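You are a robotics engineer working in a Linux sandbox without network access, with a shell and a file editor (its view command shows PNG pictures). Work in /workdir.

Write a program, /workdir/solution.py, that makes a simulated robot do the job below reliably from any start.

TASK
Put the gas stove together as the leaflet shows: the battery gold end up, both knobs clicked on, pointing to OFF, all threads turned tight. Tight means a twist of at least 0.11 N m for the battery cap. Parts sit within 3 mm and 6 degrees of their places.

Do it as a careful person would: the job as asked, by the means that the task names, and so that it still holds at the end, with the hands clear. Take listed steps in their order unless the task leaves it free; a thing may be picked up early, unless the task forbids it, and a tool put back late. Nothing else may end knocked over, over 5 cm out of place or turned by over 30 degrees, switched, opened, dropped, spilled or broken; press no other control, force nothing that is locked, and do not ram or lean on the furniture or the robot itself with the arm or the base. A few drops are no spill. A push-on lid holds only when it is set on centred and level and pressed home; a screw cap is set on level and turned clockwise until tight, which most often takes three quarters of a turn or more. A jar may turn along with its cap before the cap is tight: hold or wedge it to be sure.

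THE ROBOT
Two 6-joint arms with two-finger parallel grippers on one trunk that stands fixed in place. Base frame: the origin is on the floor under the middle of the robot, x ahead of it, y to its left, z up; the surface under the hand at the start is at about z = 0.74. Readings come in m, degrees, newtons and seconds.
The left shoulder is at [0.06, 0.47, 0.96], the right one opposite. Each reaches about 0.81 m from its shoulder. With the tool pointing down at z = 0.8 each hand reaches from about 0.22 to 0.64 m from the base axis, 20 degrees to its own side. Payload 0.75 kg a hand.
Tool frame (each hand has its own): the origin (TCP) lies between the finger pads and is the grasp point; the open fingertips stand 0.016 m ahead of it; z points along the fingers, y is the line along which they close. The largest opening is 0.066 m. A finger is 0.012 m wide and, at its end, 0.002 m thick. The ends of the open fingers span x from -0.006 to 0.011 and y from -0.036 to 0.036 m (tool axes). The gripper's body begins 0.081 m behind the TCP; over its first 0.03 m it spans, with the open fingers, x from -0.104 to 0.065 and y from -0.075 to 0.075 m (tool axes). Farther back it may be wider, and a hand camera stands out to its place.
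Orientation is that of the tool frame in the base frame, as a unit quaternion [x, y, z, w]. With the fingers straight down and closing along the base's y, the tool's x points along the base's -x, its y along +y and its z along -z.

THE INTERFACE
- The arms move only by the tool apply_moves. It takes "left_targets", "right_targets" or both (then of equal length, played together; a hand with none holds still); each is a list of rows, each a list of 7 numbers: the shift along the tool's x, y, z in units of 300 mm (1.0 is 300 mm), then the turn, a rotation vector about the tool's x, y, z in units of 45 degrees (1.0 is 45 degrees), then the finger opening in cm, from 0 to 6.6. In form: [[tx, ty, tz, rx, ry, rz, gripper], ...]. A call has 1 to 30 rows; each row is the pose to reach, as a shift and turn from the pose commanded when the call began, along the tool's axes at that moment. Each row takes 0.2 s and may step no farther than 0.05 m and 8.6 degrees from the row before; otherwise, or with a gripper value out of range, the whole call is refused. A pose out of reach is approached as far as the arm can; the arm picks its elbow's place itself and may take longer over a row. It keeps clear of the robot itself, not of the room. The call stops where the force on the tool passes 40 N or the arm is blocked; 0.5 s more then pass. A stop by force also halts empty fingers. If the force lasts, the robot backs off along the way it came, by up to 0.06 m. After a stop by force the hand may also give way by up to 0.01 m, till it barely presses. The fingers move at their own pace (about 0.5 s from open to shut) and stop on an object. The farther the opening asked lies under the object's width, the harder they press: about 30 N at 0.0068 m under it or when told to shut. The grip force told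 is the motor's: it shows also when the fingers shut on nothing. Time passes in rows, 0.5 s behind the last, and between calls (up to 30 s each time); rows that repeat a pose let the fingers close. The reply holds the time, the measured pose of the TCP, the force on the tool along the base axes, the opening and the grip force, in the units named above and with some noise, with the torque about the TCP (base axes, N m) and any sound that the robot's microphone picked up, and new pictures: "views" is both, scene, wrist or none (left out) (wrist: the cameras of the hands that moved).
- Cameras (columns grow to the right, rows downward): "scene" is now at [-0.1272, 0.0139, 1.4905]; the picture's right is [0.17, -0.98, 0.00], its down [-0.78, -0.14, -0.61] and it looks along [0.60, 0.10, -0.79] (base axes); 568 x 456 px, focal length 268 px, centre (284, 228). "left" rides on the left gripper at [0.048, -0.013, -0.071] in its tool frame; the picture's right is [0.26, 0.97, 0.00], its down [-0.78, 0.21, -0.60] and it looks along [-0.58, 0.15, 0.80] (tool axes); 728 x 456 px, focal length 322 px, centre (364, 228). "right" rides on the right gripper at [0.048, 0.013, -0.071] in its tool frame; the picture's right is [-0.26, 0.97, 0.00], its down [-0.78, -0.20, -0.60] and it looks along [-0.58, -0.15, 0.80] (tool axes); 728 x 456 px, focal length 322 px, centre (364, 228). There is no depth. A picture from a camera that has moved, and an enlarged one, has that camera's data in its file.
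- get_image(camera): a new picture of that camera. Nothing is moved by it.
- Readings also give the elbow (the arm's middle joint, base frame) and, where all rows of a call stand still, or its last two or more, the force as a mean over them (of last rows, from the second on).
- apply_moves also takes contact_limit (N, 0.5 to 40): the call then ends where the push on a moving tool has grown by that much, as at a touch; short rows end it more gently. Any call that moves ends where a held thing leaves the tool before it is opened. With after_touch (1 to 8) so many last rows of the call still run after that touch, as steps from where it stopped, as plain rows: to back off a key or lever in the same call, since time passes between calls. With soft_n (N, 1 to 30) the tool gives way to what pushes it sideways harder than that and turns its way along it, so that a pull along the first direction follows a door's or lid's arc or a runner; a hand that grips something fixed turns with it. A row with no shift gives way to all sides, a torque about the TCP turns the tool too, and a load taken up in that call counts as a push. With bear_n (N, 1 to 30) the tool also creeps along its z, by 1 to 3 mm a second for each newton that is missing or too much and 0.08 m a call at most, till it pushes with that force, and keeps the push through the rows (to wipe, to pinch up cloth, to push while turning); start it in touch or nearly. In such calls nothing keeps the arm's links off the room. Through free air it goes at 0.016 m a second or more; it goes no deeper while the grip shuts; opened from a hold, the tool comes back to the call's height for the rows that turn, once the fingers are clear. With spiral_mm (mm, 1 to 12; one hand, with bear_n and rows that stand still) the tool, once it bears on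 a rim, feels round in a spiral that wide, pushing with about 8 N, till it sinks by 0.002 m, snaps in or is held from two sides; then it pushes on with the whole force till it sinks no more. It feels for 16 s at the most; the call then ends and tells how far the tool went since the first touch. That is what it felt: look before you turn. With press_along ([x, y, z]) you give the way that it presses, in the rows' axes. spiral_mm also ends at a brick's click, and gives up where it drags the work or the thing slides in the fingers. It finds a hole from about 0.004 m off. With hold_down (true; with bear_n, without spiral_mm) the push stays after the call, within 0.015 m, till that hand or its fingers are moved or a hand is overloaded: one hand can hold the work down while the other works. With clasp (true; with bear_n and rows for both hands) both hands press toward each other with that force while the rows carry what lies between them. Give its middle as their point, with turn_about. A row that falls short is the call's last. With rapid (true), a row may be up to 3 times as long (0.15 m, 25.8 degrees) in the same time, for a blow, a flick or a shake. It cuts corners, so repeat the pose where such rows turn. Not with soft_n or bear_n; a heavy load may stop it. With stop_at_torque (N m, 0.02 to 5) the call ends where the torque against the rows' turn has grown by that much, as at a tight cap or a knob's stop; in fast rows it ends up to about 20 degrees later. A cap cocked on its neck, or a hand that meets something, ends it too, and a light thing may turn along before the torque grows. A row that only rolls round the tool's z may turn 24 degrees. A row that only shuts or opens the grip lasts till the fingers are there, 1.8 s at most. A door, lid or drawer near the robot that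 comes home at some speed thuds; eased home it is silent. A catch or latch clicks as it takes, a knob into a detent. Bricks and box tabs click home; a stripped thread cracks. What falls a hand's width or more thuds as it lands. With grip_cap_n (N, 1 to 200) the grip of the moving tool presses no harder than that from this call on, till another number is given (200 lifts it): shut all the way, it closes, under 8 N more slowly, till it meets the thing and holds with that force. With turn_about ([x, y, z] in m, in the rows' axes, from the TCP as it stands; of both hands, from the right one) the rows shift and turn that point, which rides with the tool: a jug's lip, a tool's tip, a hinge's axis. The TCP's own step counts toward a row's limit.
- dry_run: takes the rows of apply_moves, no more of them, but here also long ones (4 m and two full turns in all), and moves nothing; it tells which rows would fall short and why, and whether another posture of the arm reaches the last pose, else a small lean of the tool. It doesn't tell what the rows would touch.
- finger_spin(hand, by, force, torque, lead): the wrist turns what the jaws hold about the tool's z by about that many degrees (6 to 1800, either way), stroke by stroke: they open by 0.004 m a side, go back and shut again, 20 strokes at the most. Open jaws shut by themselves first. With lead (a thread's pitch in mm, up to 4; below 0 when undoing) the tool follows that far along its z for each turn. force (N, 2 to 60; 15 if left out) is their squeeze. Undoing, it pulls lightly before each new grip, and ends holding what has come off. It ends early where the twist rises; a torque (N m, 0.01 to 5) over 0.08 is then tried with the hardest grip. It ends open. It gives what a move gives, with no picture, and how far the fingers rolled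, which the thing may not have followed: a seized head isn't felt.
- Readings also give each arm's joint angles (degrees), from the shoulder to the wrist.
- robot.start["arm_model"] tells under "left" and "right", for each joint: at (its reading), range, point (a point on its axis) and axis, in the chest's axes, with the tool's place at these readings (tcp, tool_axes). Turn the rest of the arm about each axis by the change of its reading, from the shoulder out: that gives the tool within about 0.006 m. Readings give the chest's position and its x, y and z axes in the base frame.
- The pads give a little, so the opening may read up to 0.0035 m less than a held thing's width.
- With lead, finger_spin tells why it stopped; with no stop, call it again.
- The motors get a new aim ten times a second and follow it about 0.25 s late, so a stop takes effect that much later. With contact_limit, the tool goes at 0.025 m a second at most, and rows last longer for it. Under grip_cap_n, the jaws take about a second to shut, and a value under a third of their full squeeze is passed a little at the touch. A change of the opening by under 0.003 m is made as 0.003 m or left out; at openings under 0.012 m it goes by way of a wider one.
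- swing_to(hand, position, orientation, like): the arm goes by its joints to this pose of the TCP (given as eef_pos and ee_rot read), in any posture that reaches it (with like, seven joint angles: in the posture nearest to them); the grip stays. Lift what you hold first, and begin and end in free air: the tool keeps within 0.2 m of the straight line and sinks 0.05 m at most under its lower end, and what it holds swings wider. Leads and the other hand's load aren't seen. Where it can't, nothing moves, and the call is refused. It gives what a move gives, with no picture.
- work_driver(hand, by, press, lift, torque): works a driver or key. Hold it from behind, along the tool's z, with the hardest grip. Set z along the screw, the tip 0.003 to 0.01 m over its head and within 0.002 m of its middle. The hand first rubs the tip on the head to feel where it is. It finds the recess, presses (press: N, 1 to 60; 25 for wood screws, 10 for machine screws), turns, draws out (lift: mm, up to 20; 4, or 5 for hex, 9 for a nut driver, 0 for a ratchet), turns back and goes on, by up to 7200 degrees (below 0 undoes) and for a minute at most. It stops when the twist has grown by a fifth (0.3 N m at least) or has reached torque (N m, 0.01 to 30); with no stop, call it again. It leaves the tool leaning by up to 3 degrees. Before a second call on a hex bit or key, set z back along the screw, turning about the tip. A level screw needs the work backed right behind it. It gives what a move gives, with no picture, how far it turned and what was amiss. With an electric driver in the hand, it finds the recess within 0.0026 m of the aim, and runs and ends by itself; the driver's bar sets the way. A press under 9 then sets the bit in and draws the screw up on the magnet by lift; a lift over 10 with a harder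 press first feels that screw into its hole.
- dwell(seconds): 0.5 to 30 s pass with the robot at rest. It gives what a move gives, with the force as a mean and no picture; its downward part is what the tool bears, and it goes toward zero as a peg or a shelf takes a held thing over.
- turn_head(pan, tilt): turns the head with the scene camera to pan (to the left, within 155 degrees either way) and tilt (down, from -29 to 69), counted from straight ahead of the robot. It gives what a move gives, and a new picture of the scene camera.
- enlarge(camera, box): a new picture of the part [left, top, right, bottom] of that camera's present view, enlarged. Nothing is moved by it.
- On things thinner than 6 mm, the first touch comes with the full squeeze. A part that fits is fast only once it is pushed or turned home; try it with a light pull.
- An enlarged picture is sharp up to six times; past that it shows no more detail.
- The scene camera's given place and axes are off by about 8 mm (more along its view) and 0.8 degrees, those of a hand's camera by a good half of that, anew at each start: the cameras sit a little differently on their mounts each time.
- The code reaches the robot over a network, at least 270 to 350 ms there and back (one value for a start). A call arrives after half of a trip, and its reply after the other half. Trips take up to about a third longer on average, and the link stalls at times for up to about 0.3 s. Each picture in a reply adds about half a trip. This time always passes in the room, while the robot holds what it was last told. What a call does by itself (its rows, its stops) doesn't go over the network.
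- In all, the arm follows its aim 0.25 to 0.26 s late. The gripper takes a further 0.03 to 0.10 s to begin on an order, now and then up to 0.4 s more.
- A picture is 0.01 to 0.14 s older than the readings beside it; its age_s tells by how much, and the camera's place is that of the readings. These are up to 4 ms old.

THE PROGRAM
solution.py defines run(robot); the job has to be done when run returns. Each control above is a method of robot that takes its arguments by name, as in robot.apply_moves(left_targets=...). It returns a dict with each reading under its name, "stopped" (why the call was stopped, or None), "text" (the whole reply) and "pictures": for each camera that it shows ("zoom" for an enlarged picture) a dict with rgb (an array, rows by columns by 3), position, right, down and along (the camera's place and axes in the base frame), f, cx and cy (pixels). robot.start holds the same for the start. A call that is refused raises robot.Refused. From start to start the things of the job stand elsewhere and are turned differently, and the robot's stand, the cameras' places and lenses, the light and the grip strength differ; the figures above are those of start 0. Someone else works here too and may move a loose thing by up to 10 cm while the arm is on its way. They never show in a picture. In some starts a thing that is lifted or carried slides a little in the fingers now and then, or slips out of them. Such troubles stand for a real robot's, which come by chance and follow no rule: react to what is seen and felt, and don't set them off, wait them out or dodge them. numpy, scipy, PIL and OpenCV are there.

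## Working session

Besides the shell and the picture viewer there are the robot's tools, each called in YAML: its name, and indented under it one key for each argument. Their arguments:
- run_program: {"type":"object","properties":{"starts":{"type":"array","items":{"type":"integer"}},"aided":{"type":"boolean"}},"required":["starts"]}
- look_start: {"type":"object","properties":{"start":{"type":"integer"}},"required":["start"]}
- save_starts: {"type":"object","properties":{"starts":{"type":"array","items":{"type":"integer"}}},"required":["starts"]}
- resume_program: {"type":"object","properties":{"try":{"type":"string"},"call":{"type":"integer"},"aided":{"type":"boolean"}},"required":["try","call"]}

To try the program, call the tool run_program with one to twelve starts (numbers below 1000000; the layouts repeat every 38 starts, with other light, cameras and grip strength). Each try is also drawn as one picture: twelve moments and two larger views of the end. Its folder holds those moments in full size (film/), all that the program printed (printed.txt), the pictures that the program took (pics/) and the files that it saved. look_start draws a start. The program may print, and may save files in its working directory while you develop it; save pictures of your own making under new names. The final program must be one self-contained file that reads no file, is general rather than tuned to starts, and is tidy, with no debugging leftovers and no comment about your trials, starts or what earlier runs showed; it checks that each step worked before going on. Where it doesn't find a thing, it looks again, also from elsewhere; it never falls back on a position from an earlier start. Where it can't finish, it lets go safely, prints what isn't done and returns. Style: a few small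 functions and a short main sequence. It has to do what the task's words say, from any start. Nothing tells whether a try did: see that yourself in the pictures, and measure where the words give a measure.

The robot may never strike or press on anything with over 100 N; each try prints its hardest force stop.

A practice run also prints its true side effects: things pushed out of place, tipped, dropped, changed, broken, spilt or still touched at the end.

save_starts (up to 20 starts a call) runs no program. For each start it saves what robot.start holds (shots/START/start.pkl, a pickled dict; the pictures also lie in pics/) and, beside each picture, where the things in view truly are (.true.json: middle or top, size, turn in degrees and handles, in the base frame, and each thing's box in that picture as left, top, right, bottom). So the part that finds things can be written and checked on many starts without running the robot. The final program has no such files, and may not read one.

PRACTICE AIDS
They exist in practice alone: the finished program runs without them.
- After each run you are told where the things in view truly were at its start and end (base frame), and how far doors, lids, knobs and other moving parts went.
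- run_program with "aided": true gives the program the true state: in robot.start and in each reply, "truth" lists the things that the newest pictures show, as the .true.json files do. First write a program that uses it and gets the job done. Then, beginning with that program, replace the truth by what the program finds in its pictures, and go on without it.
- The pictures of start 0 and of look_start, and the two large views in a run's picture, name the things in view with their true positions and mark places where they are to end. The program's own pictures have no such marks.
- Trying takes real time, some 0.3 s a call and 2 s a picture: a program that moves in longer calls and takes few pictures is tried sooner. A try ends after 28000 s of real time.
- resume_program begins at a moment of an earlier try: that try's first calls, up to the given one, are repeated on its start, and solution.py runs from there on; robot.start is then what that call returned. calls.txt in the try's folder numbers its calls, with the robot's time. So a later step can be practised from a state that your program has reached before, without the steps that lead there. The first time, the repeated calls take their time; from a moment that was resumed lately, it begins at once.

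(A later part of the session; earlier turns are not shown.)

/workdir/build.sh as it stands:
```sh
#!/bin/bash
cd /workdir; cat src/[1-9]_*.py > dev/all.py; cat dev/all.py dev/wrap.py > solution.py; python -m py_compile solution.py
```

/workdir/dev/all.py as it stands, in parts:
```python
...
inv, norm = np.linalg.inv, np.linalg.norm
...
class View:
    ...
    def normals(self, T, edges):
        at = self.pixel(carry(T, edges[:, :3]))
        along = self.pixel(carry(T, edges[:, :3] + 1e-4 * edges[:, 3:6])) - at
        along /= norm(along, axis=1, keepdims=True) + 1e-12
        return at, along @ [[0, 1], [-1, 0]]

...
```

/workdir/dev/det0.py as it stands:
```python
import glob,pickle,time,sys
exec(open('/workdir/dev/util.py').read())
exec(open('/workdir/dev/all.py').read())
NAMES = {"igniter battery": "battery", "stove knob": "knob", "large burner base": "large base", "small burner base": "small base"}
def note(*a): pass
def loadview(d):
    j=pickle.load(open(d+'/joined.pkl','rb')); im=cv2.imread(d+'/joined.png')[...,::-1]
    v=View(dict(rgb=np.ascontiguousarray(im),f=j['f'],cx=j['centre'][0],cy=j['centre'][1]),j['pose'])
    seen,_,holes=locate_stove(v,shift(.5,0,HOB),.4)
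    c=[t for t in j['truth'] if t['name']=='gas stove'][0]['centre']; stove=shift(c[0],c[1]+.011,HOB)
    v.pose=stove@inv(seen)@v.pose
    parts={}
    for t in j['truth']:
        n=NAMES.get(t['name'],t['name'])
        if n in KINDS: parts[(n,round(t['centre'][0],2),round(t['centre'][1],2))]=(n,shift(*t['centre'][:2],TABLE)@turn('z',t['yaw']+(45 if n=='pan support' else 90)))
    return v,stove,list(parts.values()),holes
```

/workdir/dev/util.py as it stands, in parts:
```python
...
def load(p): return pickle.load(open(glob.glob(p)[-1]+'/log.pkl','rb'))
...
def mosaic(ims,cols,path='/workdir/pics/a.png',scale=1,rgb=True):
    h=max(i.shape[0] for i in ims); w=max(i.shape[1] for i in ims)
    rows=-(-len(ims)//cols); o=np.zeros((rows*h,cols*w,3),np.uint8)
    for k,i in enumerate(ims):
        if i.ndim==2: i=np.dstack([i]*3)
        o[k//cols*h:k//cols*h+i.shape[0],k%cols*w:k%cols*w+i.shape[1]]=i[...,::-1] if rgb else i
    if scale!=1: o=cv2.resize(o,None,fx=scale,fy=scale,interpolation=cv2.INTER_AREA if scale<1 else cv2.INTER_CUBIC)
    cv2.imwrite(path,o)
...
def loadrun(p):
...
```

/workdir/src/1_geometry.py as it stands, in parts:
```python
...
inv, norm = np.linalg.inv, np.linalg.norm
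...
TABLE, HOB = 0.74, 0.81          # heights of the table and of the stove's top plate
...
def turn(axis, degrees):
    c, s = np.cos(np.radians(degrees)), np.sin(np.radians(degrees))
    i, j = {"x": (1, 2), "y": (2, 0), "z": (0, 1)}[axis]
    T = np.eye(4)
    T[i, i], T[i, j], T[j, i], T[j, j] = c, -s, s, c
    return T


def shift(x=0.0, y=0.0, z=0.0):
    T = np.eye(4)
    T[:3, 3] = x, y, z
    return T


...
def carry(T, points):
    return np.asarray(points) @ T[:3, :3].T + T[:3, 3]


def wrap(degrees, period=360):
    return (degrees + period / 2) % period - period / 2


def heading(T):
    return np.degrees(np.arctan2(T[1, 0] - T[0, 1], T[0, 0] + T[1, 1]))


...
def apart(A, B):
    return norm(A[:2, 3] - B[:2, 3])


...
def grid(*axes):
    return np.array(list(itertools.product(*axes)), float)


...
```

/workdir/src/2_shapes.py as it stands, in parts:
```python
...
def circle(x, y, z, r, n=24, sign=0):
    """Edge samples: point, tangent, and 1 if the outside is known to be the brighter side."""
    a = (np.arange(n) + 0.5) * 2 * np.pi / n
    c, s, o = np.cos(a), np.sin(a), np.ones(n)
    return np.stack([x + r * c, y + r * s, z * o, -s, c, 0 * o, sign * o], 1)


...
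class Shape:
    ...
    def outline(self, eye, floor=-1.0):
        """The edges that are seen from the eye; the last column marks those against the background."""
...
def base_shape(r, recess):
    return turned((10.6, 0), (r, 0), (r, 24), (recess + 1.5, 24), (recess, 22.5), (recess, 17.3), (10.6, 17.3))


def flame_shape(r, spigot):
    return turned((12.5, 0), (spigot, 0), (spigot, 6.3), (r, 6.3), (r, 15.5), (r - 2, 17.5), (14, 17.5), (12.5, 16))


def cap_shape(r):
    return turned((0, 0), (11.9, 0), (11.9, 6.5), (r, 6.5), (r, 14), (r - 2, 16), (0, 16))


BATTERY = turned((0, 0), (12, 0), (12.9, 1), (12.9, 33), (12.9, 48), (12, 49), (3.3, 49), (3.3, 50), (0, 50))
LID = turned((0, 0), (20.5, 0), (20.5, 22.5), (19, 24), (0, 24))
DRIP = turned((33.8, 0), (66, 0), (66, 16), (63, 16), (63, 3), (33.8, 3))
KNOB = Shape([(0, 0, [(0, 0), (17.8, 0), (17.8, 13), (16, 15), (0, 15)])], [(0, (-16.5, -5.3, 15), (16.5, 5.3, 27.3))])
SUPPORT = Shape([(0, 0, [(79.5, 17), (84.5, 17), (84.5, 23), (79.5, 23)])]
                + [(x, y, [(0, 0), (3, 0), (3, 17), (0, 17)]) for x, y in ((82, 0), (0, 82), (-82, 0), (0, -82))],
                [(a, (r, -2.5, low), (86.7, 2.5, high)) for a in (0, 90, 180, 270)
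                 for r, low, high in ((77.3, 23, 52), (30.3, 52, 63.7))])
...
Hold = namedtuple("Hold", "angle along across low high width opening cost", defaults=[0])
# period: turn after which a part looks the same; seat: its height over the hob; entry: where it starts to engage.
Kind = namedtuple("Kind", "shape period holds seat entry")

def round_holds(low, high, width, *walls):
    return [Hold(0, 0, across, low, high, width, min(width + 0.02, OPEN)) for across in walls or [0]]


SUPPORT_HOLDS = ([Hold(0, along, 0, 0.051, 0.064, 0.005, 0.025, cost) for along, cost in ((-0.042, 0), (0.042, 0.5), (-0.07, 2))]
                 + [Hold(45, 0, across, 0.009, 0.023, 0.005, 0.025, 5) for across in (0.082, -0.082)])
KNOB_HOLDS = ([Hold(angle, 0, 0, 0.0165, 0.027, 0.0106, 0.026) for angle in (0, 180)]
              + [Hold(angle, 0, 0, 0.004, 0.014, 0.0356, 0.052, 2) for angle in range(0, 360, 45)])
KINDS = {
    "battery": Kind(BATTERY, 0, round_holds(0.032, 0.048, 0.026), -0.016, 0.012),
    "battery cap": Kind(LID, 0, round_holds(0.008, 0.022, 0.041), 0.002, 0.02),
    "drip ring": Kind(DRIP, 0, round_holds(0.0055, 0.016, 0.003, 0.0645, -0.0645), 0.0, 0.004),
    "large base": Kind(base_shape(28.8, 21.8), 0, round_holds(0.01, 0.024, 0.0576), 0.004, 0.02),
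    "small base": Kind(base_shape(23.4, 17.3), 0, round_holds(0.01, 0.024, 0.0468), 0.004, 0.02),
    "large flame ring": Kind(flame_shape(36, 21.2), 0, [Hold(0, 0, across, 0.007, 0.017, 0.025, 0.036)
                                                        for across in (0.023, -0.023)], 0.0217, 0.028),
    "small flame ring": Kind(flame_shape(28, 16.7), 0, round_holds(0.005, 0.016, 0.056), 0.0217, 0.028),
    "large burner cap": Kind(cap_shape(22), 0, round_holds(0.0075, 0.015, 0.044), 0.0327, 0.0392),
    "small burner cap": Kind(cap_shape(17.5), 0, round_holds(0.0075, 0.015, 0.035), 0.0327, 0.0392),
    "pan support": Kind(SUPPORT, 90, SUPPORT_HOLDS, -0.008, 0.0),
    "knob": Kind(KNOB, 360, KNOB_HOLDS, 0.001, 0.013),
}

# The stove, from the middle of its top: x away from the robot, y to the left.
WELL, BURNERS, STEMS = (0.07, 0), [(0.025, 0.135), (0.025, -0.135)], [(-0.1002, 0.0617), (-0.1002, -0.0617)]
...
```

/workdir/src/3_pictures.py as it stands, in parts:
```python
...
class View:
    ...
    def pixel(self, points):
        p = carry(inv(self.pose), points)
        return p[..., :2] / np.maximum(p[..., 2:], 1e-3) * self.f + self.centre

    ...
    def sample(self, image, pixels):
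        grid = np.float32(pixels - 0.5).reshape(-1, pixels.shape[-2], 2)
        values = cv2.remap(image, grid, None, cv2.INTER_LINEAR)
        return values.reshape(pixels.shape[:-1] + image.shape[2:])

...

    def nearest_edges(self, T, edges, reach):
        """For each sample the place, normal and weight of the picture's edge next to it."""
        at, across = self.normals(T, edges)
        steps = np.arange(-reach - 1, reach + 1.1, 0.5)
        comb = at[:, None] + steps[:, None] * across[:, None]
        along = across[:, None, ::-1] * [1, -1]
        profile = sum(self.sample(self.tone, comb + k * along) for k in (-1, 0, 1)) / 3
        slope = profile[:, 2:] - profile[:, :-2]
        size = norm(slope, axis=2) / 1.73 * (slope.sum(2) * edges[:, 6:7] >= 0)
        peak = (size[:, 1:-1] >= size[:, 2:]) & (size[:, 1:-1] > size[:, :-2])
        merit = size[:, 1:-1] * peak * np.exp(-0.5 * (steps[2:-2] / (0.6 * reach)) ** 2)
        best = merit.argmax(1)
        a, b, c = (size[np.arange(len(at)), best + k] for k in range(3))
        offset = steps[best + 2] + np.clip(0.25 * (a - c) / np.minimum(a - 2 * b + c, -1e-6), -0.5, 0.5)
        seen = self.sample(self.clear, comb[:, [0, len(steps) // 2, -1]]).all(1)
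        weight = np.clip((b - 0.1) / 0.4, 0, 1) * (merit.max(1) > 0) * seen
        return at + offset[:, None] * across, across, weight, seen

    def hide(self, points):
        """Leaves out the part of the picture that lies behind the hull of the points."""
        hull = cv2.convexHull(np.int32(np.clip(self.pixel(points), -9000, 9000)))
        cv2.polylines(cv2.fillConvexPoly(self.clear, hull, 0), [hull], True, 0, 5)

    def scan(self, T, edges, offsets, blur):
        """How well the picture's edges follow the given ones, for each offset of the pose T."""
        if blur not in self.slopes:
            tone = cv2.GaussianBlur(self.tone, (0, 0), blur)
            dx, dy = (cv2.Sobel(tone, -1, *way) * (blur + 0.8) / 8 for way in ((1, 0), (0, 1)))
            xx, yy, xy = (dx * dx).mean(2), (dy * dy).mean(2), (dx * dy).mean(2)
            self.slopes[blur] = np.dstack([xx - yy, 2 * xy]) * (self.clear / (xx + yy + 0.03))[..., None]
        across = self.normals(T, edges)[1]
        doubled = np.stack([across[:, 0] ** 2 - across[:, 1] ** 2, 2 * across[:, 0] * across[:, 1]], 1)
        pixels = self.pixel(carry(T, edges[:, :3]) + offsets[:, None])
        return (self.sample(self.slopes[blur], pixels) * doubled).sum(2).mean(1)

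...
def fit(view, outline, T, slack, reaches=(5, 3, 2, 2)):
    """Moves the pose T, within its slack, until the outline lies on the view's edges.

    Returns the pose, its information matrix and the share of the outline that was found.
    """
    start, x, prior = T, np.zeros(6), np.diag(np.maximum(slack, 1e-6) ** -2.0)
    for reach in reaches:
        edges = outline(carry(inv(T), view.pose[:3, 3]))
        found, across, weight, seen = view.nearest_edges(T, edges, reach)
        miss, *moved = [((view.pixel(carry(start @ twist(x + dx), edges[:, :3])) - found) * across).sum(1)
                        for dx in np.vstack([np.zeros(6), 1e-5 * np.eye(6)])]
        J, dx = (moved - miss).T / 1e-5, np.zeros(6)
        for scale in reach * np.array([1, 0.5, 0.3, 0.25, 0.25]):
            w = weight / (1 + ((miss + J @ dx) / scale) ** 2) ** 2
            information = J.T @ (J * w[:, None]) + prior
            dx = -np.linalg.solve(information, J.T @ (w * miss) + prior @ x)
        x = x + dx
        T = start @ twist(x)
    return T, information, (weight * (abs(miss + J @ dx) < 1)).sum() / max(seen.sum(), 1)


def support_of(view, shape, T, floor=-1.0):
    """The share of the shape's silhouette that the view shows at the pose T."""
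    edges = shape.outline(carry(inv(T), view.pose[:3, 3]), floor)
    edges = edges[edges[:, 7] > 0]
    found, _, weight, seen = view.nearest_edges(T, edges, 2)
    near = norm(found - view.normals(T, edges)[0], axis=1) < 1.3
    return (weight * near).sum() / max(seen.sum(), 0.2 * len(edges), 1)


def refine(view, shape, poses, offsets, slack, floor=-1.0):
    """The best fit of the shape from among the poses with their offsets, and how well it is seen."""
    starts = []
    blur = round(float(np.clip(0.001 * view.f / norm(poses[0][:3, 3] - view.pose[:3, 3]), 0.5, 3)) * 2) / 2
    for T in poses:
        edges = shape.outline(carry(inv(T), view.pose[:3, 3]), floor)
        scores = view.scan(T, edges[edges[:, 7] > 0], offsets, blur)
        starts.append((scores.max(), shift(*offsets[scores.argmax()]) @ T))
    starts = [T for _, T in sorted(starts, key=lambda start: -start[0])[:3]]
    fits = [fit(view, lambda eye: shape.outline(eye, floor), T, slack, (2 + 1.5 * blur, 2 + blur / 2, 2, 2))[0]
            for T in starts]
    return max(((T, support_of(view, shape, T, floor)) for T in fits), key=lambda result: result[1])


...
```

```bash
cd /workdir && python - <<'EOF'
import re
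p='src/2_shapes.py'; s=open(p).read()
a=s.index('# period: turn after'); b=s.index('def round_holds')
s=s[:a]+'''# paint: a colour and the radius and height at which it shows; period: the turn after which a part looks the same;
# seat: its height over the hob when fitted; entry: the height at which it starts to engage.
Kind = namedtuple("Kind", "shape paint period holds seat entry")


'''+s[b:]
a=s.index('KINDS = {'); b=s.index('# The stove, from')
s=s[:a]+'''KINDS = {
    "battery": Kind(BATTERY, ("brass", 0.008, 0.049), 0, round_holds(0.032, 0.048, 0.026), -0.03, 0.012),
    "battery cap": Kind(LID, ("red", 0.012, 0.024), 0, round_holds(0.008, 0.022, 0.041), 0.0, 0.02),
    "drip ring": Kind(DRIP, ("grey", 0.045, 0.003), 0, round_holds(0.0055, 0.016, 0.003, 0.0645, -0.0645), 0.0, 0.004),
    "large base": Kind(base_shape(28.8, 21.8), ("grey", 0.026, 0.024), 0, round_holds(0.01, 0.024, 0.0576), 0.004, 0.02),
    "small base": Kind(base_shape(23.4, 17.3), ("grey", 0.021, 0.024), 0, round_holds(0.01, 0.024, 0.0468), 0.004, 0.02),
    "large flame ring": Kind(flame_shape(36, 21.2), ("brass", 0.024, 0.0175), 0, FLAME_HOLDS, 0.0217, 0.028),
    "small flame ring": Kind(flame_shape(28, 16.7), ("brass", 0.02, 0.0175), 0, round_holds(0.005, 0.016, 0.056), 0.0217, 0.028),
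    "large burner cap": Kind(cap_shape(22), ("black", 0.012, 0.016), 0, round_holds(0.0075, 0.015, 0.044), 0.0327, 0.0392),
    "small burner cap": Kind(cap_shape(17.5), ("black", 0.01, 0.016), 0, round_holds(0.0075, 0.015, 0.035), 0.0327, 0.0392),
    "pan support": Kind(SUPPORT, ("black", 0.082, 0.021), 90, SUPPORT_HOLDS, -0.007, 0.0),
    "knob": Kind(KNOB, ("black", 0.012, 0.015), 360, KNOB_HOLDS, 0.0, 0.013),
}

'''+s[b:]
s=s.replace('''KNOB_HOLDS = (''','''FLAME_HOLDS = [Hold(0, 0, across, 0.007, 0.017, 0.025, 0.036) for across in (0.023, -0.023)]
KNOB_HOLDS = (''')
open(p,'w').write(s)
EOF
cat > src/3b_search.py <<'EOF'
# ---------------------------------------------------------------- finding the parts

def painted(view, kind, poses):
    """For each pose the share of the part's top that has the part's colour."""
    colour, radius, height = kind.paint
    top, around = (2 * np.log(view.sample(view.tone, view.pixel(carry_all(poses, circle(0, 0, z, r, 12)[:, :3]))) + 0.1)
                   for z, r in ((height, radius), (0, kind.shape.radius + 0.012)))
    red, brass = top[..., 0] - top[..., 1] > 0.65, top[..., 1] - top[..., 2] > 0.6
    black = top.mean(2) < np.quantile(around.mean(2), 0.8, axis=1, keepdims=True) - 0.65
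    return {"red": red, "brass": brass & ~red, "black": black & ~red & ~brass, "grey": ~(black | red | brass)}[colour].mean(1)


def knob_mark(view, T):
    """The knob's pose, turned to where its white line is, and how plainly the line shows."""
    poses = [shift(*offset) @ T @ turn("z", angle) for angle in range(0, 360, 4)
             for offset in grid((-0.0015, 0, 0.0015), (-0.0015, 0, 0.0015), [0])]
    spots = grid((0.0065, 0.0095, 0.0125), (-0.0036, 0, 0.0036), [KNOB.height])
    tone = view.sample(view.tone, view.pixel(carry_all(poses, spots))).min(2).reshape(-1, 3, 3)
    contrast = (np.log(tone[..., 1] + 0.1) - np.log(tone[..., ::2].max(2) + 0.1)).mean(1)
    return poses[contrast.argmax()], contrast.max()


def match(view, kind, T, radius, slack=(0.003, 0.003, 0.0005, 0.005, 0.005), floor=-1.0):
    """The pose at which the view shows this kind of part near the pose T, and how well (from 0 to 1)."""
    span = np.arange(-radius, radius + 1e-6, 0.0015)
    offsets, slack = grid(span, span, [0]), [*slack, 0.05 * bool(kind.period)]
    poses = [T @ turn("z", angle) for angle in {0: [0], 90: range(-42, 48, 6), 360: range(0, 180, 30)}[kind.period]]
    pose, share = refine(view, kind.shape, poses, offsets, slack, floor)
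    if kind.paint[0] == "black" and kind.shape is not SUPPORT:
        marked, contrast = knob_mark(view, pose)
        if kind.shape is KNOB:
            pose, share = refine(view, KNOB, [marked], np.zeros((1, 3)), slack, floor)
        share *= 1.0 if (contrast > 0.25) == (kind.shape is KNOB) else 0.5
    return pose, share * min(painted(view, kind, [pose])[0] / 0.6, 1)


def search(view, kind, spots):
    """The likeliest poses of this kind of part among the spots, each with how well it is seen."""
    poses = np.tile(np.eye(4), (len(spots), 1, 1))
    poses[:, :3, 3] = spots
    spots = spots[np.concatenate([painted(view, kind, some) for some in np.array_split(poses, 1 + len(poses) // 9000)]) > 0.55]
    tiles, scores = np.unique(np.round(spots / 0.08), axis=0, return_inverse=True)[1].ravel(), np.zeros(len(spots))
    for tile in np.unique(tiles):
        T = shift(*spots[tiles == tile].mean(0))
        edges = kind.shape.outline(view.pose[:3, 3] - T[:3, 3])
        edges = edges[edges[:, 7] > 0]
        scores[tiles == tile] = view.scan(T, edges[::1 + len(edges) // 60], spots[tiles == tile] - T[:3, 3], view.blur(T, 0.0015))
    found = []
    while len(found) < 6 and scores.max(initial=0) > 0.15:
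        spot = spots[scores.argmax()]
        found.append(match(view, kind, shift(*spot), 0.003))
        scores[norm(spots - spot, axis=1) < 0.012 + kind.shape.radius / 2] = 0
    return found


EOF
python - <<'EOF'
p='/workdir/src/1_geometry.py'; s=open(p).read()
s=s.replace('''def wrap(degrees''','''def carry_all(poses, points):
    poses = np.asarray(poses)
    return points @ poses[:, :3, :3].transpose(0, 2, 1) + poses[:, None, :3, 3]


def wrap(degrees''')
open(p,'w').write(s)
p='/workdir/src/3_pictures.py'; s=open(p).read()
s=s.replace('''    def scan(self''','''    def blur(self, T, size):
        """A length at the pose T in pixels, to the nearest half."""
        return round(2 * float(np.clip(size * self.f / norm(T[:3, 3] - self.pose[:3, 3]), 0.5, 4))) / 2

    def scan(self''')
s=s.replace('''    starts = []
    blur = round(float(np.clip(0.001 * view.f / norm(poses[0][:3, 3] - view.pose[:3, 3]), 0.5, 3)) * 2) / 2
''','''    starts, blur = [], view.blur(poses[0], 0.001)
''')
open(p,'w').write(s)
EOF
sed -i 's/src\/\[1-9\]_\*.py/$(ls src\/*.py | LC_ALL=C sort)/' build.sh; cat build.sh; ls src | LC_ALL=C sort; ./build.sh
cat > dev/det1.py <<'EOF'
exec(open('/workdir/dev/det0.py').read())
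for d in sorted(glob.glob('/workdir/runs/010*'))[int(sys.argv[1])::2]:
    v,stove,parts,h=loadview(d); t0=time.time()
    v.hide(grid((0,.18),(-.6,.6),[.83])); v.hide(carry(stove,grid((-.135,.135),(-.25,.25),(-.06,0))))
    sp=grid(np.arange(-.26,.48,.003),np.arange(-.64,.64,.003),[TABLE-HOB])
    sp=sp[((abs(sp[:,0])>.14)|(abs(sp[:,1])>.255))&((sp[:,0]<.1)|(abs(sp[:,1]+.03)>.27))]; sp=carry(stove,sp)
    o=[];worst=[]
    for n,k in KINDS.items():
        f=search(v,k,sp); tr=[T for m,T in parts if m==n]
        good=[max([(s,T) for T,s in f if apart(T,U)<.008],key=lambda x:x[0],default=(0,U)) for U in tr]
        bad=max([s for T,s in f if min(apart(T,U) for U in tr)>.008],default=0)
        o.append('%s %s/%d'%(''.join(w[0] for w in n.split()),','.join('%d'%(100*s) for s,T in good),100*bad))
        worst+=[(apart(T,U)*1e3,abs(wrap(heading(T)-heading(U),k.period)) if k.period else 0) for (s,T),U in zip(good,tr)]
    print(d[-2:],' | '.join(o),np.max(worst,0).round(0),round(time.time()-t0),flush=True)
EOF
export OMP_NUM_THREADS=1; python dev/det1.py 0 > /tmp/o0 2>&1 & python dev/det1.py 1 > /tmp/o1 2>&1; wait; cat /tmp/o0 /tmp/o1
```

```text
#!/bin/bash
cd /workdir; cat $(ls src/*.py | LC_ALL=C sort) > dev/all.py; cat dev/all.py dev/wrap.py > solution.py; python -m py_compile solution.py
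1_geometry.py
2_shapes.py
3_pictures.py
3b_search.py
4_arm.py
5_bench.py
6_handling.py
38 b 100/53 | bc 100/0 | dr 72,62/29 | lb 0/44 | sb 60/36 | lfr 98/39 | sfr 97/57 | lbc 100/50 | sbc 100/56 | ps 94,73/19 | k 100,100/28 [2. 4.] 7
40 b 92/54 | bc 100/0 | dr 74,75/38 | lb 83/43 | sb 69/58 | lfr 93/28 | sfr 100/47 | lbc 100/58 | sbc 100/38 | ps 97,93/15 | k 100,100/28 [2. 1.] 7
42 b 98/51 | bc 100/0 | dr 79,77/34 | lb 86/38 | sb 76/55 | lfr 96/32 | sfr 97/39 | lbc 100/64 | sbc 100/46 | ps 93,95/0 | k 100,100/31 [1. 1.] 6
44 b 90/47 | bc 100/0 | dr 68,64/36 | lb 81/40 | sb 79/36 | lfr 98/39 | sfr 91/39 | lbc 100/58 | sbc 100/66 | ps 94,77/0 | k 98,100/23 [2. 3.] 6
47 b 88/45 | bc 100/0 | dr 62,64/38 | lb 88/46 | sb 89/55 | lfr 98/36 | sfr 96/42 | lbc 100/53 | sbc 100/51 | ps 95,94/17 | k 100,100/22 [2. 1.] 8
49 b 100/56 | bc 100/0 | dr 57,54/37 | lb 57/39 | sb 0/50 | lfr 98/37 | sfr 93/36 | lbc 100/39 | sbc 100/53 | ps 96,94/0 | k 100,100/27 [3. 0.] 6
39 b 93/46 | bc 100/0 | dr 54,48/36 | lb 66/40 | sb 54/50 | lfr 96/36 | sfr 86/51 | lbc 100/39 | sbc 100/57 | ps 94,94/21 | k 93,97/19 [2. 2.] 7
41 b 96/49 | bc 100/0 | dr 57,62/32 | lb 59/44 | sb 45/50 | lfr 94/50 | sfr 93/37 | lbc 100/45 | sbc 100/42 | ps 95,94/0 | k 100,100/32 [8. 1.] 6
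43 b 100/54 | bc 100/0 | dr 78,73/37 | lb 73/48 | sb 72/61 | lfr 99/39 | sfr 96/48 | lbc 100/44 | sbc 100/66 | ps 92,0/36 | k 100,100/28 [2. 3.] 7
46 b 95/45 | bc 100/0 | dr 66,65/43 | lb 78/67 | sb 80/55 | lfr 99/29 | sfr 94/40 | lbc 100/62 | sbc 100/66 | ps 95,93/0 | k 0,100/29 [1. 0.] 6
48 b 96/53 | bc 100/0 | dr 77,67/33 | lb 80/53 | sb 85/51 | lfr 98/36 | sfr 95/61 | lbc 100/36 | sbc 100/53 | ps 96,95/0 | k 100,100/26 [1. 3.] 6
50 b 92/54 | bc 100/0 | dr 80,73/35 | lb 77/46 | sb 72/47 | lfr 98/33 | sfr 94/48 | lbc 100/42 | sbc 100/49 | ps 96,60/0 | k 100,98/24 [7. 3.] 6
```

```bash
cd /workdir && cat > dev/v.py <<'EOF'
exec(open('/workdir/dev/det0.py').read())
ims=[]
for s,n,i in ((49,'small base',0),(41,'small base',0),(38,'large base',0),(39,'large base',0),(39,'drip ring',0),(49,'drip ring',1),(43,'pan support',1),(46,'knob',0)):
    v,stove,parts,h=loadview(f'/workdir/runs/010_start{s}')
    T=[T for m,T in parts if m==n][i]; k=KINDS[n]
    P,sh=match(v,k,T,.003); c=v.pixel(T[:3,3]+[0,0,.01]); r=int(k.shape.radius*1000*1.3+8); z=150/r
    M=np.array([[z,0,150-z*(c[0]-.5)],[0,z,150-z*(c[1]-.5)]]); im=cv2.warpAffine(v.rgb,M,(300,300),flags=cv2.INTER_CUBIC); im2=im.copy()
    E=k.shape.outline(carry(inv(P),v.pose[:3,3]))
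    for (u,w),e in zip((v.pixel(carry(P,E[:,:3]))-c)*z+150,E): cv2.circle(im2,(int(u),int(w)),1,(0,255,0) if e[7] else (255,0,0),-1)
    ims+=[im,im2]; print(s,n,sh,(P-T)[:3,3]*1e3)
mosaic(ims,6)
EOF
python dev/v.py
```

```text
49 small base 0.5246196138686028 [-0.15 -0.3  -0.02]
41 small base 0.4181943348475865 [-0.07  0.2  -0.01]
38 large base 0.524287223815918 [-0.04 -0.03 -0.02]
39 large base 0.6664033369584517 [-0.46  0.16  0.  ]
39 drip ring 0.5273706772748161 [ 0.2   0.23 -0.03]
49 drip ring 0.5472883927194696 [ 0.19  0.02 -0.03]
43 pan support 0.9496813179912694 [ 2.01  1.18 -0.06]
46 knob 0.593565398571538 [-0.37  0.46 -0.03]
```

View /workdir/pics/a.png

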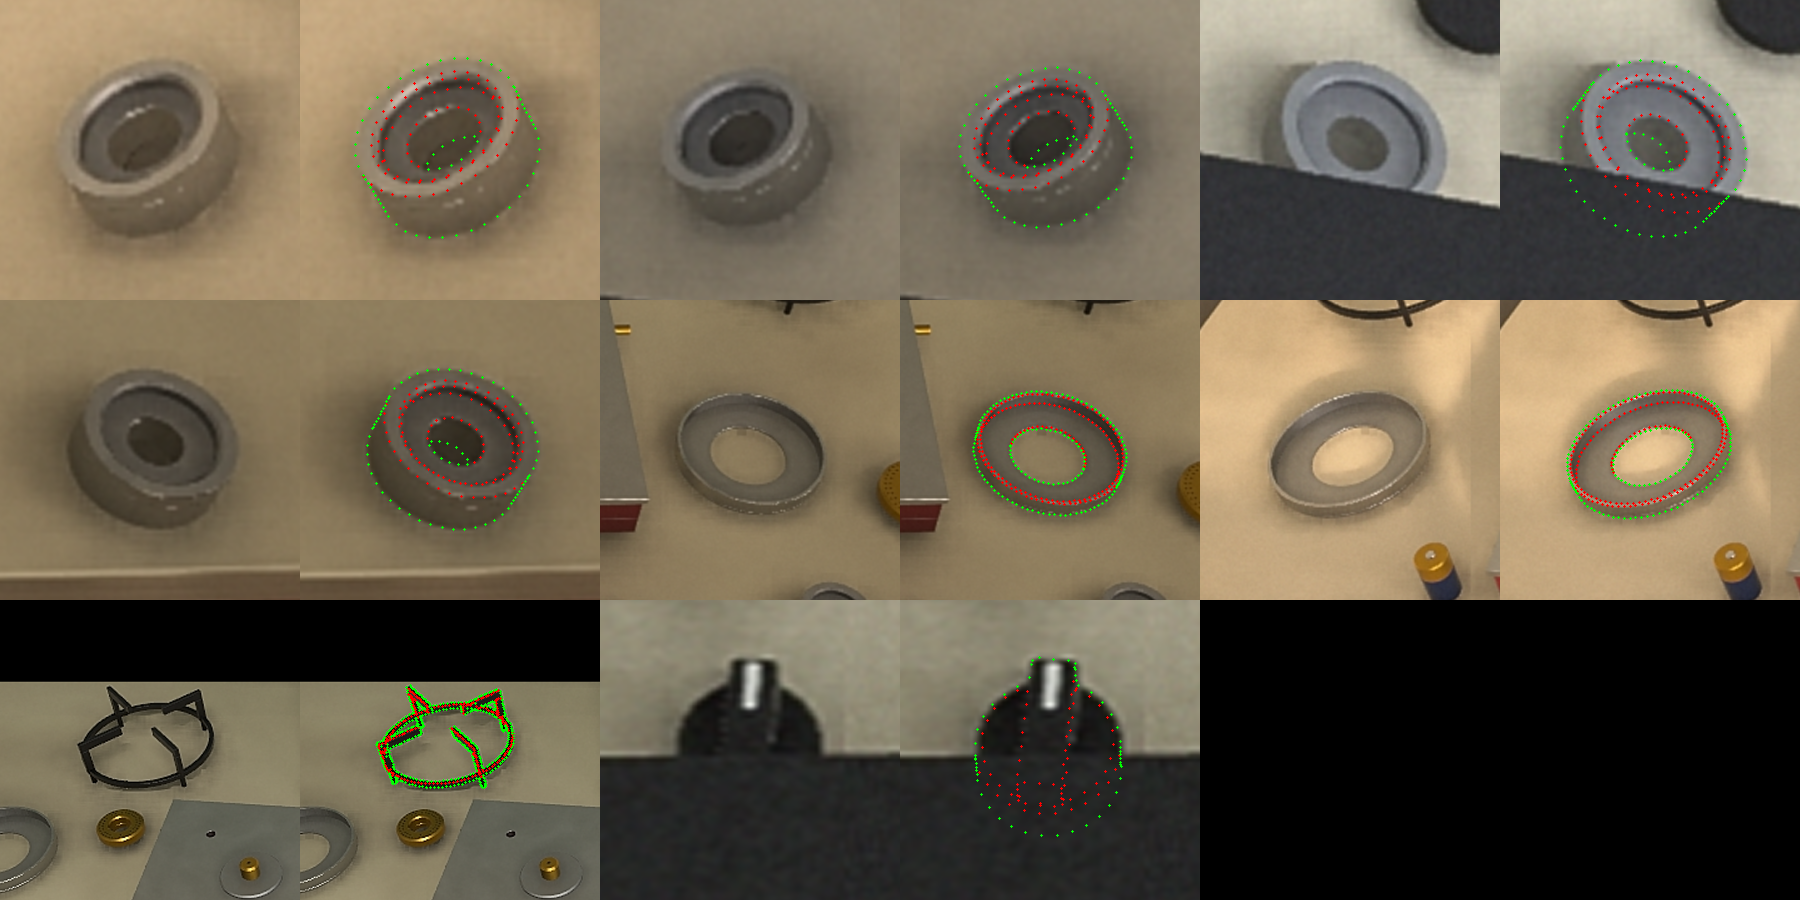

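```bash
cd /workdir && cat > dev/v.py <<'EOF'
exec(open('/workdir/dev/det0.py').read())
def edges_info(view,T,edges,reach=2):
    at, across = view.normals(T, edges)
    steps = np.arange(-reach - 1, reach + 1.1, 0.5)
    comb = at[:, None] + steps[:, None] * across[:, None]
    along = across[:, None, ::-1] * [1, -1]
    P=[view.sample(view.tone, comb + k * along) for k in (-1, 0, 1)]
    profile=sum(P)/3
    size=norm(profile[:, 2:] - profile[:, :-2],axis=2)/1.73
    tang=norm(P[2]-P[0],axis=2)[:,1:-1]/1.73/2
    peak = (size[:, 1:-1] >= size[:, 2:]) & (size[:, 1:-1] > size[:, :-2])
    st=steps[2:-2]
    return size[:,1:-1],tang[:,1:-1],peak,st,view.sample(view.clear,at[None])[0]>0
def measures(view,shape,T):
    E=shape.outline(carry(inv(T),view.pose[:3,3])); size,tang,peak,st,seen=edges_info(view,T,E)
    out=[]
    for sel in (E[:,7]>0,E[:,7]>=0):
        sel=sel&seen
        for lo,sp,near,ori in ((.1,.4,1.1,0),(.05,.15,1.1,0),(.05,.15,1.1,2),(.04,.1,1.1,2.5),(.04,.1,.6,2.5)):
            w=np.clip((size-ori*tang-lo)/sp,0,1)*peak*(abs(st)<near)
            out.append(w.max(1)[sel].mean() if sel.any() else 0)
    return out
R={}
for d in sorted(glob.glob('/workdir/runs/010*')):
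    v,stove,parts,h=loadview(d)
    # platform edge
    xs=np.arange(.16,.22,.0005); P=grid(xs,[-.3,.33],[.83]); g=v.sample(v.tone,v.pixel(P)[None])[0].mean(1).reshape(-1,2); print(d[-2:],xs[np.diff(g,axis=0).argmax(0)]*1e3,end=' ')
    v.hide(grid((0,.185),(-.6,.6),[.83])); v.hide(carry(stove,grid((-.135,.135),(-.25,.25),(-.06,0))))
    sp=grid(np.arange(-.26,.48,.003),np.arange(-.64,.64,.003),[TABLE-HOB])
    sp=sp[((abs(sp[:,0])>.14)|(abs(sp[:,1])>.255))&((sp[:,0]<.1)|(abs(sp[:,1]+.03)>.27))]; sp=carry(stove,sp)
    for n in ('drip ring','large base','small base'):
        k=KINDS[n]; tr=[T for m,T in parts if m==n]
        for U in tr: R.setdefault((n,1),[]).append(measures(v,k.shape,match(v,k,U,.003)[0]))
        for T,s in search(v,k,sp):
            if min(apart(T,U) for U in tr)>.008: R.setdefault((n,0),[]).append(measures(v,k.shape,T))
print()
for (n,g),a in R.items(): print('%12s'%n,g,np.min(a,0) if g else np.max(a,0),np.median(a,0))
EOF
python dev/v.py
```

```text
38 [179. 179.] 39 [202.5 192. ] 40 [193. 193.] 41 [178.5 179. ] 42 [192. 193.] 43 [179. 179.] 44 [197.5 212. ] 46 [179. 179.] 47 [215.5 178. ] 48 [179.5 180. ] 49 [178.5 179. ] 50 [194.5 194.5] 
   drip ring 1 [0.48 0.72 0.54 0.56 0.49 0.59 0.84 0.68 0.7  0.62] [0.67 0.82 0.75 0.74 0.68 0.74 0.89 0.81 0.81 0.72]
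   drip ring 0 [0.44 0.54 0.39 0.38 0.26 0.35 0.46 0.3  0.3  0.22] [0.31 0.37 0.25 0.24 0.18 0.27 0.35 0.21 0.2  0.13]
  large base 1 [0.58 0.78 0.66 0.68 0.62 0.72 0.82 0.76 0.77 0.66] [0.78 0.92 0.8  0.79 0.76 0.81 0.93 0.85 0.84 0.76]
  large base 0 [0.65 0.66 0.44 0.42 0.35 0.51 0.68 0.46 0.48 0.42] [0.34 0.45 0.33 0.31 0.24 0.25 0.36 0.21 0.2  0.15]
  small base 1 [0.42 0.76 0.57 0.57 0.53 0.65 0.85 0.73 0.73 0.62] [0.72 0.88 0.75 0.75 0.73 0.75 0.9  0.79 0.78 0.7 ]
  small base 0 [0.61 0.8  0.55 0.54 0.46 0.56 0.76 0.54 0.53 0.41] [0.35 0.48 0.36 0.37 0.25 0.32 0.45 0.31 0.31 0.21]
```

```bash
cd /workdir && awk -F'[][]' '$2>=250 && $2<=266' runs/009*/notes.txt | cut -c1-200; cat > dev/v.py <<'EOF'
exec(open('/workdir/dev/util.py').read())
L=loadrun('009*')
for i in range(258,265):
    n,kw,r=L[i]
    if 'right_eef_pos' in r: print(i,n,len(kw.get('right_targets',[])),r['t'],r['right_eef_pos'],r['right_width'],r['right_grip_force'],r['right_wrist_force'],r['stopped'])
print(L[261][2]['text'][-600:])
print(np.array(L[261][1]['right_targets'])[:8])
EOF
python dev/v.py
```

```text
[250]   inspect small base 0.59 [-0.09  1.02 -0.73] lean 0.64 turn 0.0
[250] plan large flame ring right relay 3.0 (0, 0, 0.023) 0 [ 333. -325.  740.] 28 [312.34 -21.96 740.  ] 61
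[253]   inspect large flame ring 0.88 [-0.84 -2.59  0.31] lean 0.0264 turn 0.0
[257]   settle 3 [ 0.49  0.31 -0.76]
[258]   settle 1 [-1.11 -0.21 -0.16]
[259]   settle 1 [-0.91 -0.12 -0.36]
[260]   gripped 0.0234 [ 0.7  -0.21 -0.  ]
[261] STOPPED stopped in row 5 (right hand): the held thing left the tool; the commanded pose is now the measured one
[265] plan small flame ring left direct 3.3 (0, 0, 0) 38 [371. 635. 740.] 28 [542.27 -38.   831.7 ] -46
258 apply_moves 2 477.1 [0.3237, -0.3035, 0.7674] 0.036 0.1 [0.9, 1.6, 1.9] None
259 apply_moves 1 478.2 [0.3239, -0.3034, 0.7632] 0.036 0.0 [-3.2, -0.5, 1.6] None
260 apply_moves 3 479.8 [0.3246, -0.3036, 0.7632] 0.0234 32.8 [-2.9, -1.4, 1.6] None
261 apply_moves 15 482.1 [0.3177, -0.2538, 0.8061] 0.0162 0.0 [0.9, 0.1, 0.3] stopped in row 5 (right hand): the held thing left the tool; the commanded pose is now the measured one
262 apply_moves 0 483.5 [0.3177, -0.2538, 0.8061] 0.0162 0.0 [1.1, 0.8, -0.5] None
263 apply_moves 0 485.0 [0.3176, -0.2539, 0.8061] 0.0162 0.1 [1.0, 0.3, 0.4] None
264 apply_moves 3 486.8 [0.3168, -0.2545, 0.8058] 0.066 0.1 [-1.9, -1.0, 0.1] None
t_eef_pos: [0.3177, -0.2538, 0.8061]
right_ee_rot: [-0.26, 0.966, -0.001, 0.005]
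right_wrist_force: [0.9, 0.1, 0.3]
right_wrist_torque: [-0.01, 0.06, 0.0]
right_width: 0.0162
right_grip_force: 0.0
right_joint angles: [40.1, 15.7, 0.0, 123.4, -0.4, 40.4, 10.2]
right_elbow: [0.1659, -0.3809, 1.2331]
right joints allow a turn about the tool's z of: [160.0, -180.0]
chest position: [0.0001, 0.0001, 0.9598]
chest axes: [[1.0, 0.0, 0.0], [0.0, 1.0, 0.0], [0.0, 0.0, 1.0]]
head pan, tilt: [8.7, 44.5]
stopped in row 5 (right hand): the held thing left the tool; the commanded pose is now the measured one
[[-0.02 -0.   -0.1  -0.   -0.03 -0.01  1.6 ]
 [-0.02 -0.   -0.17 -0.   -0.04 -0.01  1.6 ]
 [-0.03  0.08 -0.14  0.   -0.01 -0.07  1.6 ]
 [-0.06  0.16 -0.14 -0.   -0.01 -0.13  1.6 ]
 [-0.08  0.25 -0.14 -0.   -0.01 -0.19  1.6 ]
 [-0.11  0.33 -0.14 -0.   -0.01 -0.25  1.6 ]
 [-0.13  0.41 -0.14 -0.01 -0.01 -0.31  1.6 ]
 [-0.16  0.49 -0.14 -0.01 -0.01 -0.38  1.6 ]]
```

```bash
cd /workdir && grep -E "stroke|press" runs/009*/notes.txt | cut -c1-110 | sed 's/  */ /g' | awk 'NR>8' ; python - <<'EOF'
import pickle
s=pickle.load(open('/workdir/shots/0/start.pkl','rb'))
print([(j['at'],j['range']) for j in (s['arm_model']['left']['joints'] if 'joints' in s['arm_model']['left'] else s['arm_model']['left'])])
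EOF
cat runs/009*/printed.txt | head -20
```

```text
[118] stroke 350 0.08 [ 2.11 -0.48 -1.91] [11.6 -9. -3.2] [0.06, -0.02, 0.08] 0.0399 
[119] stroke 350 0.16 [-0.6 -0.84 -1.42] [-8.7 2.7 1.7] [0.08, -0.04, 0.1] 0.0399 
[128] stroke 450 0.05 [-1.32 2.09 -7.93] [ 1.9 -3.5 -0.1] [0.11, 0.0, 0.12] 0.0396 
[129] stroke 450 0.27 [-0.63 2.25 -7.85] [-9.7 5.1 0.9] [0.12, 0.06, 0.03] 0.0396 
[137] stroke 550 0.18 [ 0.82 0.19 -0.63] [10.3 -8.1 0.7] [0.09, 0.03, 0.03] 0.0402 
[138] stroke 550 0.06 [-0.82 -0.19 -0.33] [-8.7 3.1 0.4] [-0.01, -0.09, 0.08] 0.0402 
[147] stroke 650 0.15 [ 1.75 -0.22 -2.51] [12.4 -9.3 -3.5] [0.08, -0.01, 0.06] 0.0399 
[148] stroke 650 0.06 [-0.64 -0.42 -2.34] [-9.9 4.6 2.3] [0.1, -0.05, 0.1] 0.0399 
[156] stroke 750 0.43 [ 0.3 -0.04 -5.25] [ 6. -4.8 -2.3] [0.08, -0.01, 0.23] 0.0399 
[157] stroke 750 0.45 [-0.24 0.4 -5.34] [-10.3 4.7 3. ] [-0.06, -0.05, 0.23] 0.0399 
[404] press [ 1.26 -0.44 -1.47] [-0.2 0.6 6. ] 0.0, 0.0001], [0.0, 1.0, 0.0], [-0.0001, 0.0, 1.0]]
[405] press [ 1.76 -0.54 -1.87] [-1.7 3.7 12.2] 0.0, 0.0002], [0.0, 1.0, 0.0], [-0.0002, 0.0, 1.0]]
[406] press [ 1.76 -0.05 -2.68] [-3.5 4. 16.5] ], [0.0, 1.0, 0.0], [-0.0004, 0.0, 1.0]]
[407] press [ 2.16 -0.16 -2.78] [-7.5 7. 23.2] .0005], [0.0, 1.0, -0.0001], [-0.0005, 0.0001, 1.0]]
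[408] press [ 2.26 -0.06 -2.87] [-7.7 7.2 28. ] .0007], [0.0, 1.0, -0.0001], [-0.0007, 0.0001, 1.0]]
[429] press [ 0.49 0.53 -1.18] [-0.2 -0.3 3.7] [[1.0, 0.0, 0.0], [0.0, 1.0, 0.0], [0.0, 0.0, 1.0]]
[430] press [ 0.69 0.44 -1.49] [-1.1 1.5 9. ] .0002], [0.0, 1.0, -0.0001], [-0.0002, 0.0001, 1.0]]
[431] press [ 0.89 0.43 -1.58] [-3.1 3.9 13.5] .0003], [0.0, 1.0, -0.0002], [-0.0003, 0.0002, 1.0]]
[432] press [ 0.99 0.43 -1.68] [-3.3 5.4 16.8] .0004], [0.0, 1.0, -0.0002], [-0.0004, 0.0002, 1.0]]
[433] press [ 0.9 0.83 -2.89] [-6.6 8.4 20.2] , 1.0, -0.0003], [-0.0005, 0.0003, 1.0]]
not done: large base it is not in the fingers
not done: large flame ring the right arm was stopped: stopped in row 5 (right hand): the held thing left the tool; the commanded pose is now the measured one
not done: small flame ring the left arm was stopped: out of reachTraceback (most recent call last):
  File "<stdin>", line 3, in <module>
TypeError: string indices must be integers, not 'str'
```

```bash
cd /workdir && python - <<'EOF'
import pickle,json,glob
s=pickle.load(open('/workdir/shots/0/start.pkl','rb'))
m=s['arm_model']['left']; print({k:(v['range'] if isinstance(v,dict) else '') for k,v in m.items()} if 'joints' not in m else {k:v['range'] for k,v in m['joints'].items()})
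t=set()
for f in glob.glob('shots/*/pics/000_scene.true.json'):
    for x in json.load(open(f))['things']: t.add((x['name'],x.get('tilt')))
print(t); print(x)
EOF
```

```text
{'at': '', 'range': '', 'point': '', 'axis': '', 'slides': '', 'tcp': '', 'tool_axes': ''}
{('small burner cap', 0), ('large burner base', 0), ('stove leaflet', 0), ('battery cap', 0), ('stove knob', 0), ('large burner cap', 0), ('pan support', 0), ('small burner base', 0), ('small flame ring', 0), ('igniter battery', 0), ('gas stove', 0), ('large flame ring', 0), ('drip ring', 0)}
{'name': 'gas stove', 'centre': [0.465, -0.011, 0.785], 'size': [0.522, 0.27, 0.09], 'yaw': -90.0, 'tilt': 0, 'foot_top_z': [0.74, 0.83], 'box': [191, 139, 360, 217]}
```

```bash
cd /workdir && python - <<'EOF'
import pickle
s=pickle.load(open('/workdir/shots/0/start.pkl','rb'))
m=s['arm_model']['left']; print(m['at'],m['range'])
import re
p='src/2_shapes.py'; s=open(p).read()
a=s.index('# paint: a colour'); b=s.index('def round_holds')
s=s[:a]+'''# paint: a colour and the radius and height at which it shows; period: the turn after which a part looks the same.
# Heights over the hob: where the part meets its seat, how far the hand lowers it, and where it sits in the end.
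Kind = namedtuple("Kind", "shape paint period holds entry rest seat")


'''+s[b:]
a=s.index('KINDS = {'); b=s.index('# The stove, from')
s=s[:a]+'''KINDS = {
    "battery": Kind(BATTERY, ("brass", 0.008, 0.049), 0, round_holds(0.032, 0.048, 0.026), 0.012, -0.016, -0.03),
    "battery cap": Kind(LID, ("red", 0.012, 0.024), 0, round_holds(0.008, 0.022, 0.041), 0.014, 0.004, 0),
    "drip ring": Kind(DRIP, ("grey", 0.045, 0.003), 0, round_holds(0.0055, 0.016, 0.003, 0.0645, -0.0645), 0.004, 0, 0),
    "large base": Kind(base_shape(28.8, 21.8), ("grey", 0.026, 0.024), 0, round_holds(0.01, 0.024, 0.0576),
                       0.02, 0.004, 0.004),
    "small base": Kind(base_shape(23.4, 17.3), ("grey", 0.021, 0.024), 0, round_holds(0.01, 0.024, 0.0468),
                       0.02, 0.004, 0.004),
    "large flame ring": Kind(flame_shape(36, 21.2), ("brass", 0.024, 0.0175), 0, FLAME_HOLDS, 0.028, 0.0217, 0.0217),
    "small flame ring": Kind(flame_shape(28, 16.7), ("brass", 0.02, 0.0175), 0, round_holds(0.005, 0.016, 0.056),
                             0.028, 0.0217, 0.0217),
    "large burner cap": Kind(cap_shape(22), ("black", 0.012, 0.016), 0, round_holds(0.0065, 0.015, 0.044),
                             0.0392, 0.0327, 0.0327),
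    "small burner cap": Kind(cap_shape(17.5), ("black", 0.01, 0.016), 0, round_holds(0.0075, 0.015, 0.035),
                             0.0392, 0.0327, 0.0327),
    "pan support": Kind(SUPPORT, ("black", 0.082, 0.021), 90, SUPPORT_HOLDS, 0, -0.007, -0.007),
    "knob": Kind(KNOB, ("black", 0.012, 0.015), 360, KNOB_HOLDS, 0.013, 0.0015, 0),
}

'''.replace('0.0065, 0.015, 0.044','0.0075, 0.015, 0.044')+s[b:]
open(p,'w').write(s)

p='src/3_pictures.py'; s=open(p).read()
a=s.index('    def nearest_edges'); b=s.index('    def hide')
s=s[:a]+'''    def nearest_edges(self, T, edges, reach):
        """For each sample the place, normal and strength of the picture's edge next to it, and whether it is in view."""
        at, across = self.normals(T, edges)
        steps = np.arange(-reach - 1, reach + 1.1, 0.5)
        comb = at[:, None] + steps[:, None] * across[:, None]
        lanes = [self.sample(self.tone, comb + k * across[:, None, ::-1] * [1, -1]) for k in (-1, 0, 1)]
        slope = sum(lane[:, 2:] - lane[:, :-2] for lane in lanes) / 3
        size = norm(slope, axis=2) / 1.73 * (slope.sum(2) * edges[:, 6:7] >= 0)
        peak = (size[:, 1:-1] >= size[:, 2:]) & (size[:, 1:-1] > size[:, :-2])
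        strength = peak * np.maximum(size[:, 1:-1] - norm(lanes[2] - lanes[0], axis=2)[:, 2:-2] / 1.73 - 0.05, 0)
        rows, best = np.arange(len(at)), (strength * np.exp(-0.5 * (steps[2:-2] / (0.6 * reach)) ** 2)).argmax(1)
        a, b, c = (size[rows, best + k] for k in range(3))
        offset = steps[best + 2] + np.clip(0.25 * (a - c) / np.minimum(a - 2 * b + c, -1e-6), -0.5, 0.5)
        seen = self.sample(self.clear, comb[:, [0, len(steps) // 2, -1]]).all(1)
        return at + offset[:, None] * across, across, strength[rows, best] * seen, seen

'''+s[b:]
s=s.replace('''[hull], True, 0, 5)
''','''[hull], True, 0, 5)
        self.slopes = {}
''')
s=s.replace('''        found, across, weight, seen = view.nearest_edges(T, edges, reach)
''','''        found, across, strength, seen = view.nearest_edges(T, edges, reach)
        weight = np.minimum(strength / 0.3, 1)
''')
a=s.index('def support_of'); b=s.index('def refine')
s=s[:a]+'''def support_of(view, shape, T, floor=-1.0):
    """The share of the shape's edges, or of its silhouette alone, that the view shows at the pose T."""
    edges = shape.outline(carry(inv(T), view.pose[:3, 3]), floor)
    _, _, strength, seen = view.nearest_edges(T, edges, 1)
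    return max(np.minimum(strength[some] / 0.15, 1).sum() / max(seen[some].sum(), 0.3 * some.sum(), 1)
               for some in (edges[:, 7] > 0, edges[:, 7] >= 0))


'''+s[b:]
s=s.replace('''        scores = view.scan(T, edges[edges[:, 7] > 0], offsets, blur)
''','''        scores = view.scan(T, edges, offsets, blur)
''')
s=s.replace('''        """How well the picture's edges follow the given ones, for each offset of the pose T."""
''','''        """How well the picture's edges follow the given ones (the silhouette most), for each offset of the pose T."""
''').replace('''        return (self.sample(self.slopes[blur], pixels) * doubled).sum(2).mean(1)''','''        return np.average((self.sample(self.slopes[blur], pixels) * doubled).sum(2), 1, 1 + edges[:, 7])''')
open(p,'w').write(s)

p='src/3b_search.py'; s=open(p).read()
s=s.replace("> 0.55]","> 0.4]").replace('''        edges = edges[edges[:, 7] > 0]
''','''        edges = edges[edges[:, 2] < 0.024] if kind.period else edges
''').replace("// 60]","// 70]").replace('> 0.15:','> 0.1:')
open(p,'w').write(s)
EOF
./build.sh; sed -i 's/(0,.18)/(0,.182)/' dev/det1.py
export OMP_NUM_THREADS=1; python dev/det1.py 0 > /tmp/o0 2>&1 & python dev/det1.py 1 > /tmp/o1 2>&1; wait; cat /tmp/o0 /tmp/o1
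```

```text
[39.57, 3.55, 0.0, 85.96, 0.1, 91.69, 39.4] [[-175.0, 175.0], [-104.0, 70.0], [0.0, 0.0], [2.0, 178.0], [-175.0, 175.0], [-105.0, 126.0], [-175.0, 175.0]]
38 b 97/39 | bc 100/0 | dr 83,75/21 | lb 80/46 | sb 74/40 | lfr 93/33 | sfr 89/52 | lbc 100/37 | sbc 100/45 | ps 84,84/19 | k 83,89/23 [2. 4.] 9
40 b 91/44 | bc 100/0 | dr 83,84/39 | lb 86/45 | sb 77/45 | lfr 90/42 | sfr 97/42 | lbc 100/61 | sbc 100/38 | ps 89,86/10 | k 100,95/26 [2. 1.] 10
42 b 100/36 | bc 100/0 | dr 84,86/29 | lb 90/47 | sb 81/52 | lfr 91/36 | sfr 94/33 | lbc 100/54 | sbc 100/46 | ps 85,84/10 | k 100,98/25 [1. 1.] 10
44 b 91/36 | bc 100/23 | dr 84,79/27 | lb 86/35 | sb 81/46 | lfr 94/40 | sfr 87/32 | lbc 100/58 | sbc 95/70 | ps 82,66/9 | k 93,90/21 [2. 4.] 9
47 b 85/35 | bc 100/26 | dr 78,77/21 | lb 88/37 | sb 92/49 | lfr 93/32 | sfr 94/41 | lbc 100/48 | sbc 100/54 | ps 83,85/13 | k 92,95/22 [2. 2.] 10
49 b 100/51 | bc 100/0 | dr 84,75/28 | lb 74/45 | sb 79/47 | lfr 97/36 | sfr 91/25 | lbc 100/33 | sbc 100/40 | ps 82,83/13 | k 99,94/24 [3. 0.] 9
39 b 92/41 | bc 100/0 | dr 75,69/24 | lb 79/45 | sb 73/44 | lfr 96/45 | sfr 83/44 | lbc 100/47 | sbc 100/44 | ps 82,82/15 | k 77,95/18 [2. 2.] 9
41 b 92/39 | bc 100/15 | dr 79,80/19 | lb 82/46 | sb 71/49 | lfr 93/35 | sfr 91/32 | lbc 100/49 | sbc 100/44 | ps 83,83/9 | k 96,88/27 [1. 3.] 9
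43 b 98/34 | bc 100/0 | dr 86,79/29 | lb 87/43 | sb 80/44 | lfr 98/41 | sfr 93/42 | lbc 100/42 | sbc 100/43 | ps 84,0/30 | k 94,100/28 [2. 3.] 10
46 b 93/35 | bc 100/31 | dr 79,77/29 | lb 85/41 | sb 84/50 | lfr 93/34 | sfr 88/33 | lbc 100/46 | sbc 100/47 | ps 84,82/7 | k 0,88/27 [1. 2.] 9
48 b 96/43 | bc 100/0 | dr 83,80/33 | lb 89/43 | sb 86/48 | lfr 94/39 | sfr 89/49 | lbc 100/47 | sbc 100/53 | ps 87,85/15 | k 97,87/25 [1. 3.] 9
50 b 90/38 | bc 100/0 | dr 86,83/28 | lb 85/28 | sb 79/48 | lfr 95/38 | sfr 91/40 | lbc 100/37 | sbc 100/54 | ps 86,85/11 | k 98,96/26 [1. 2.] 10
```

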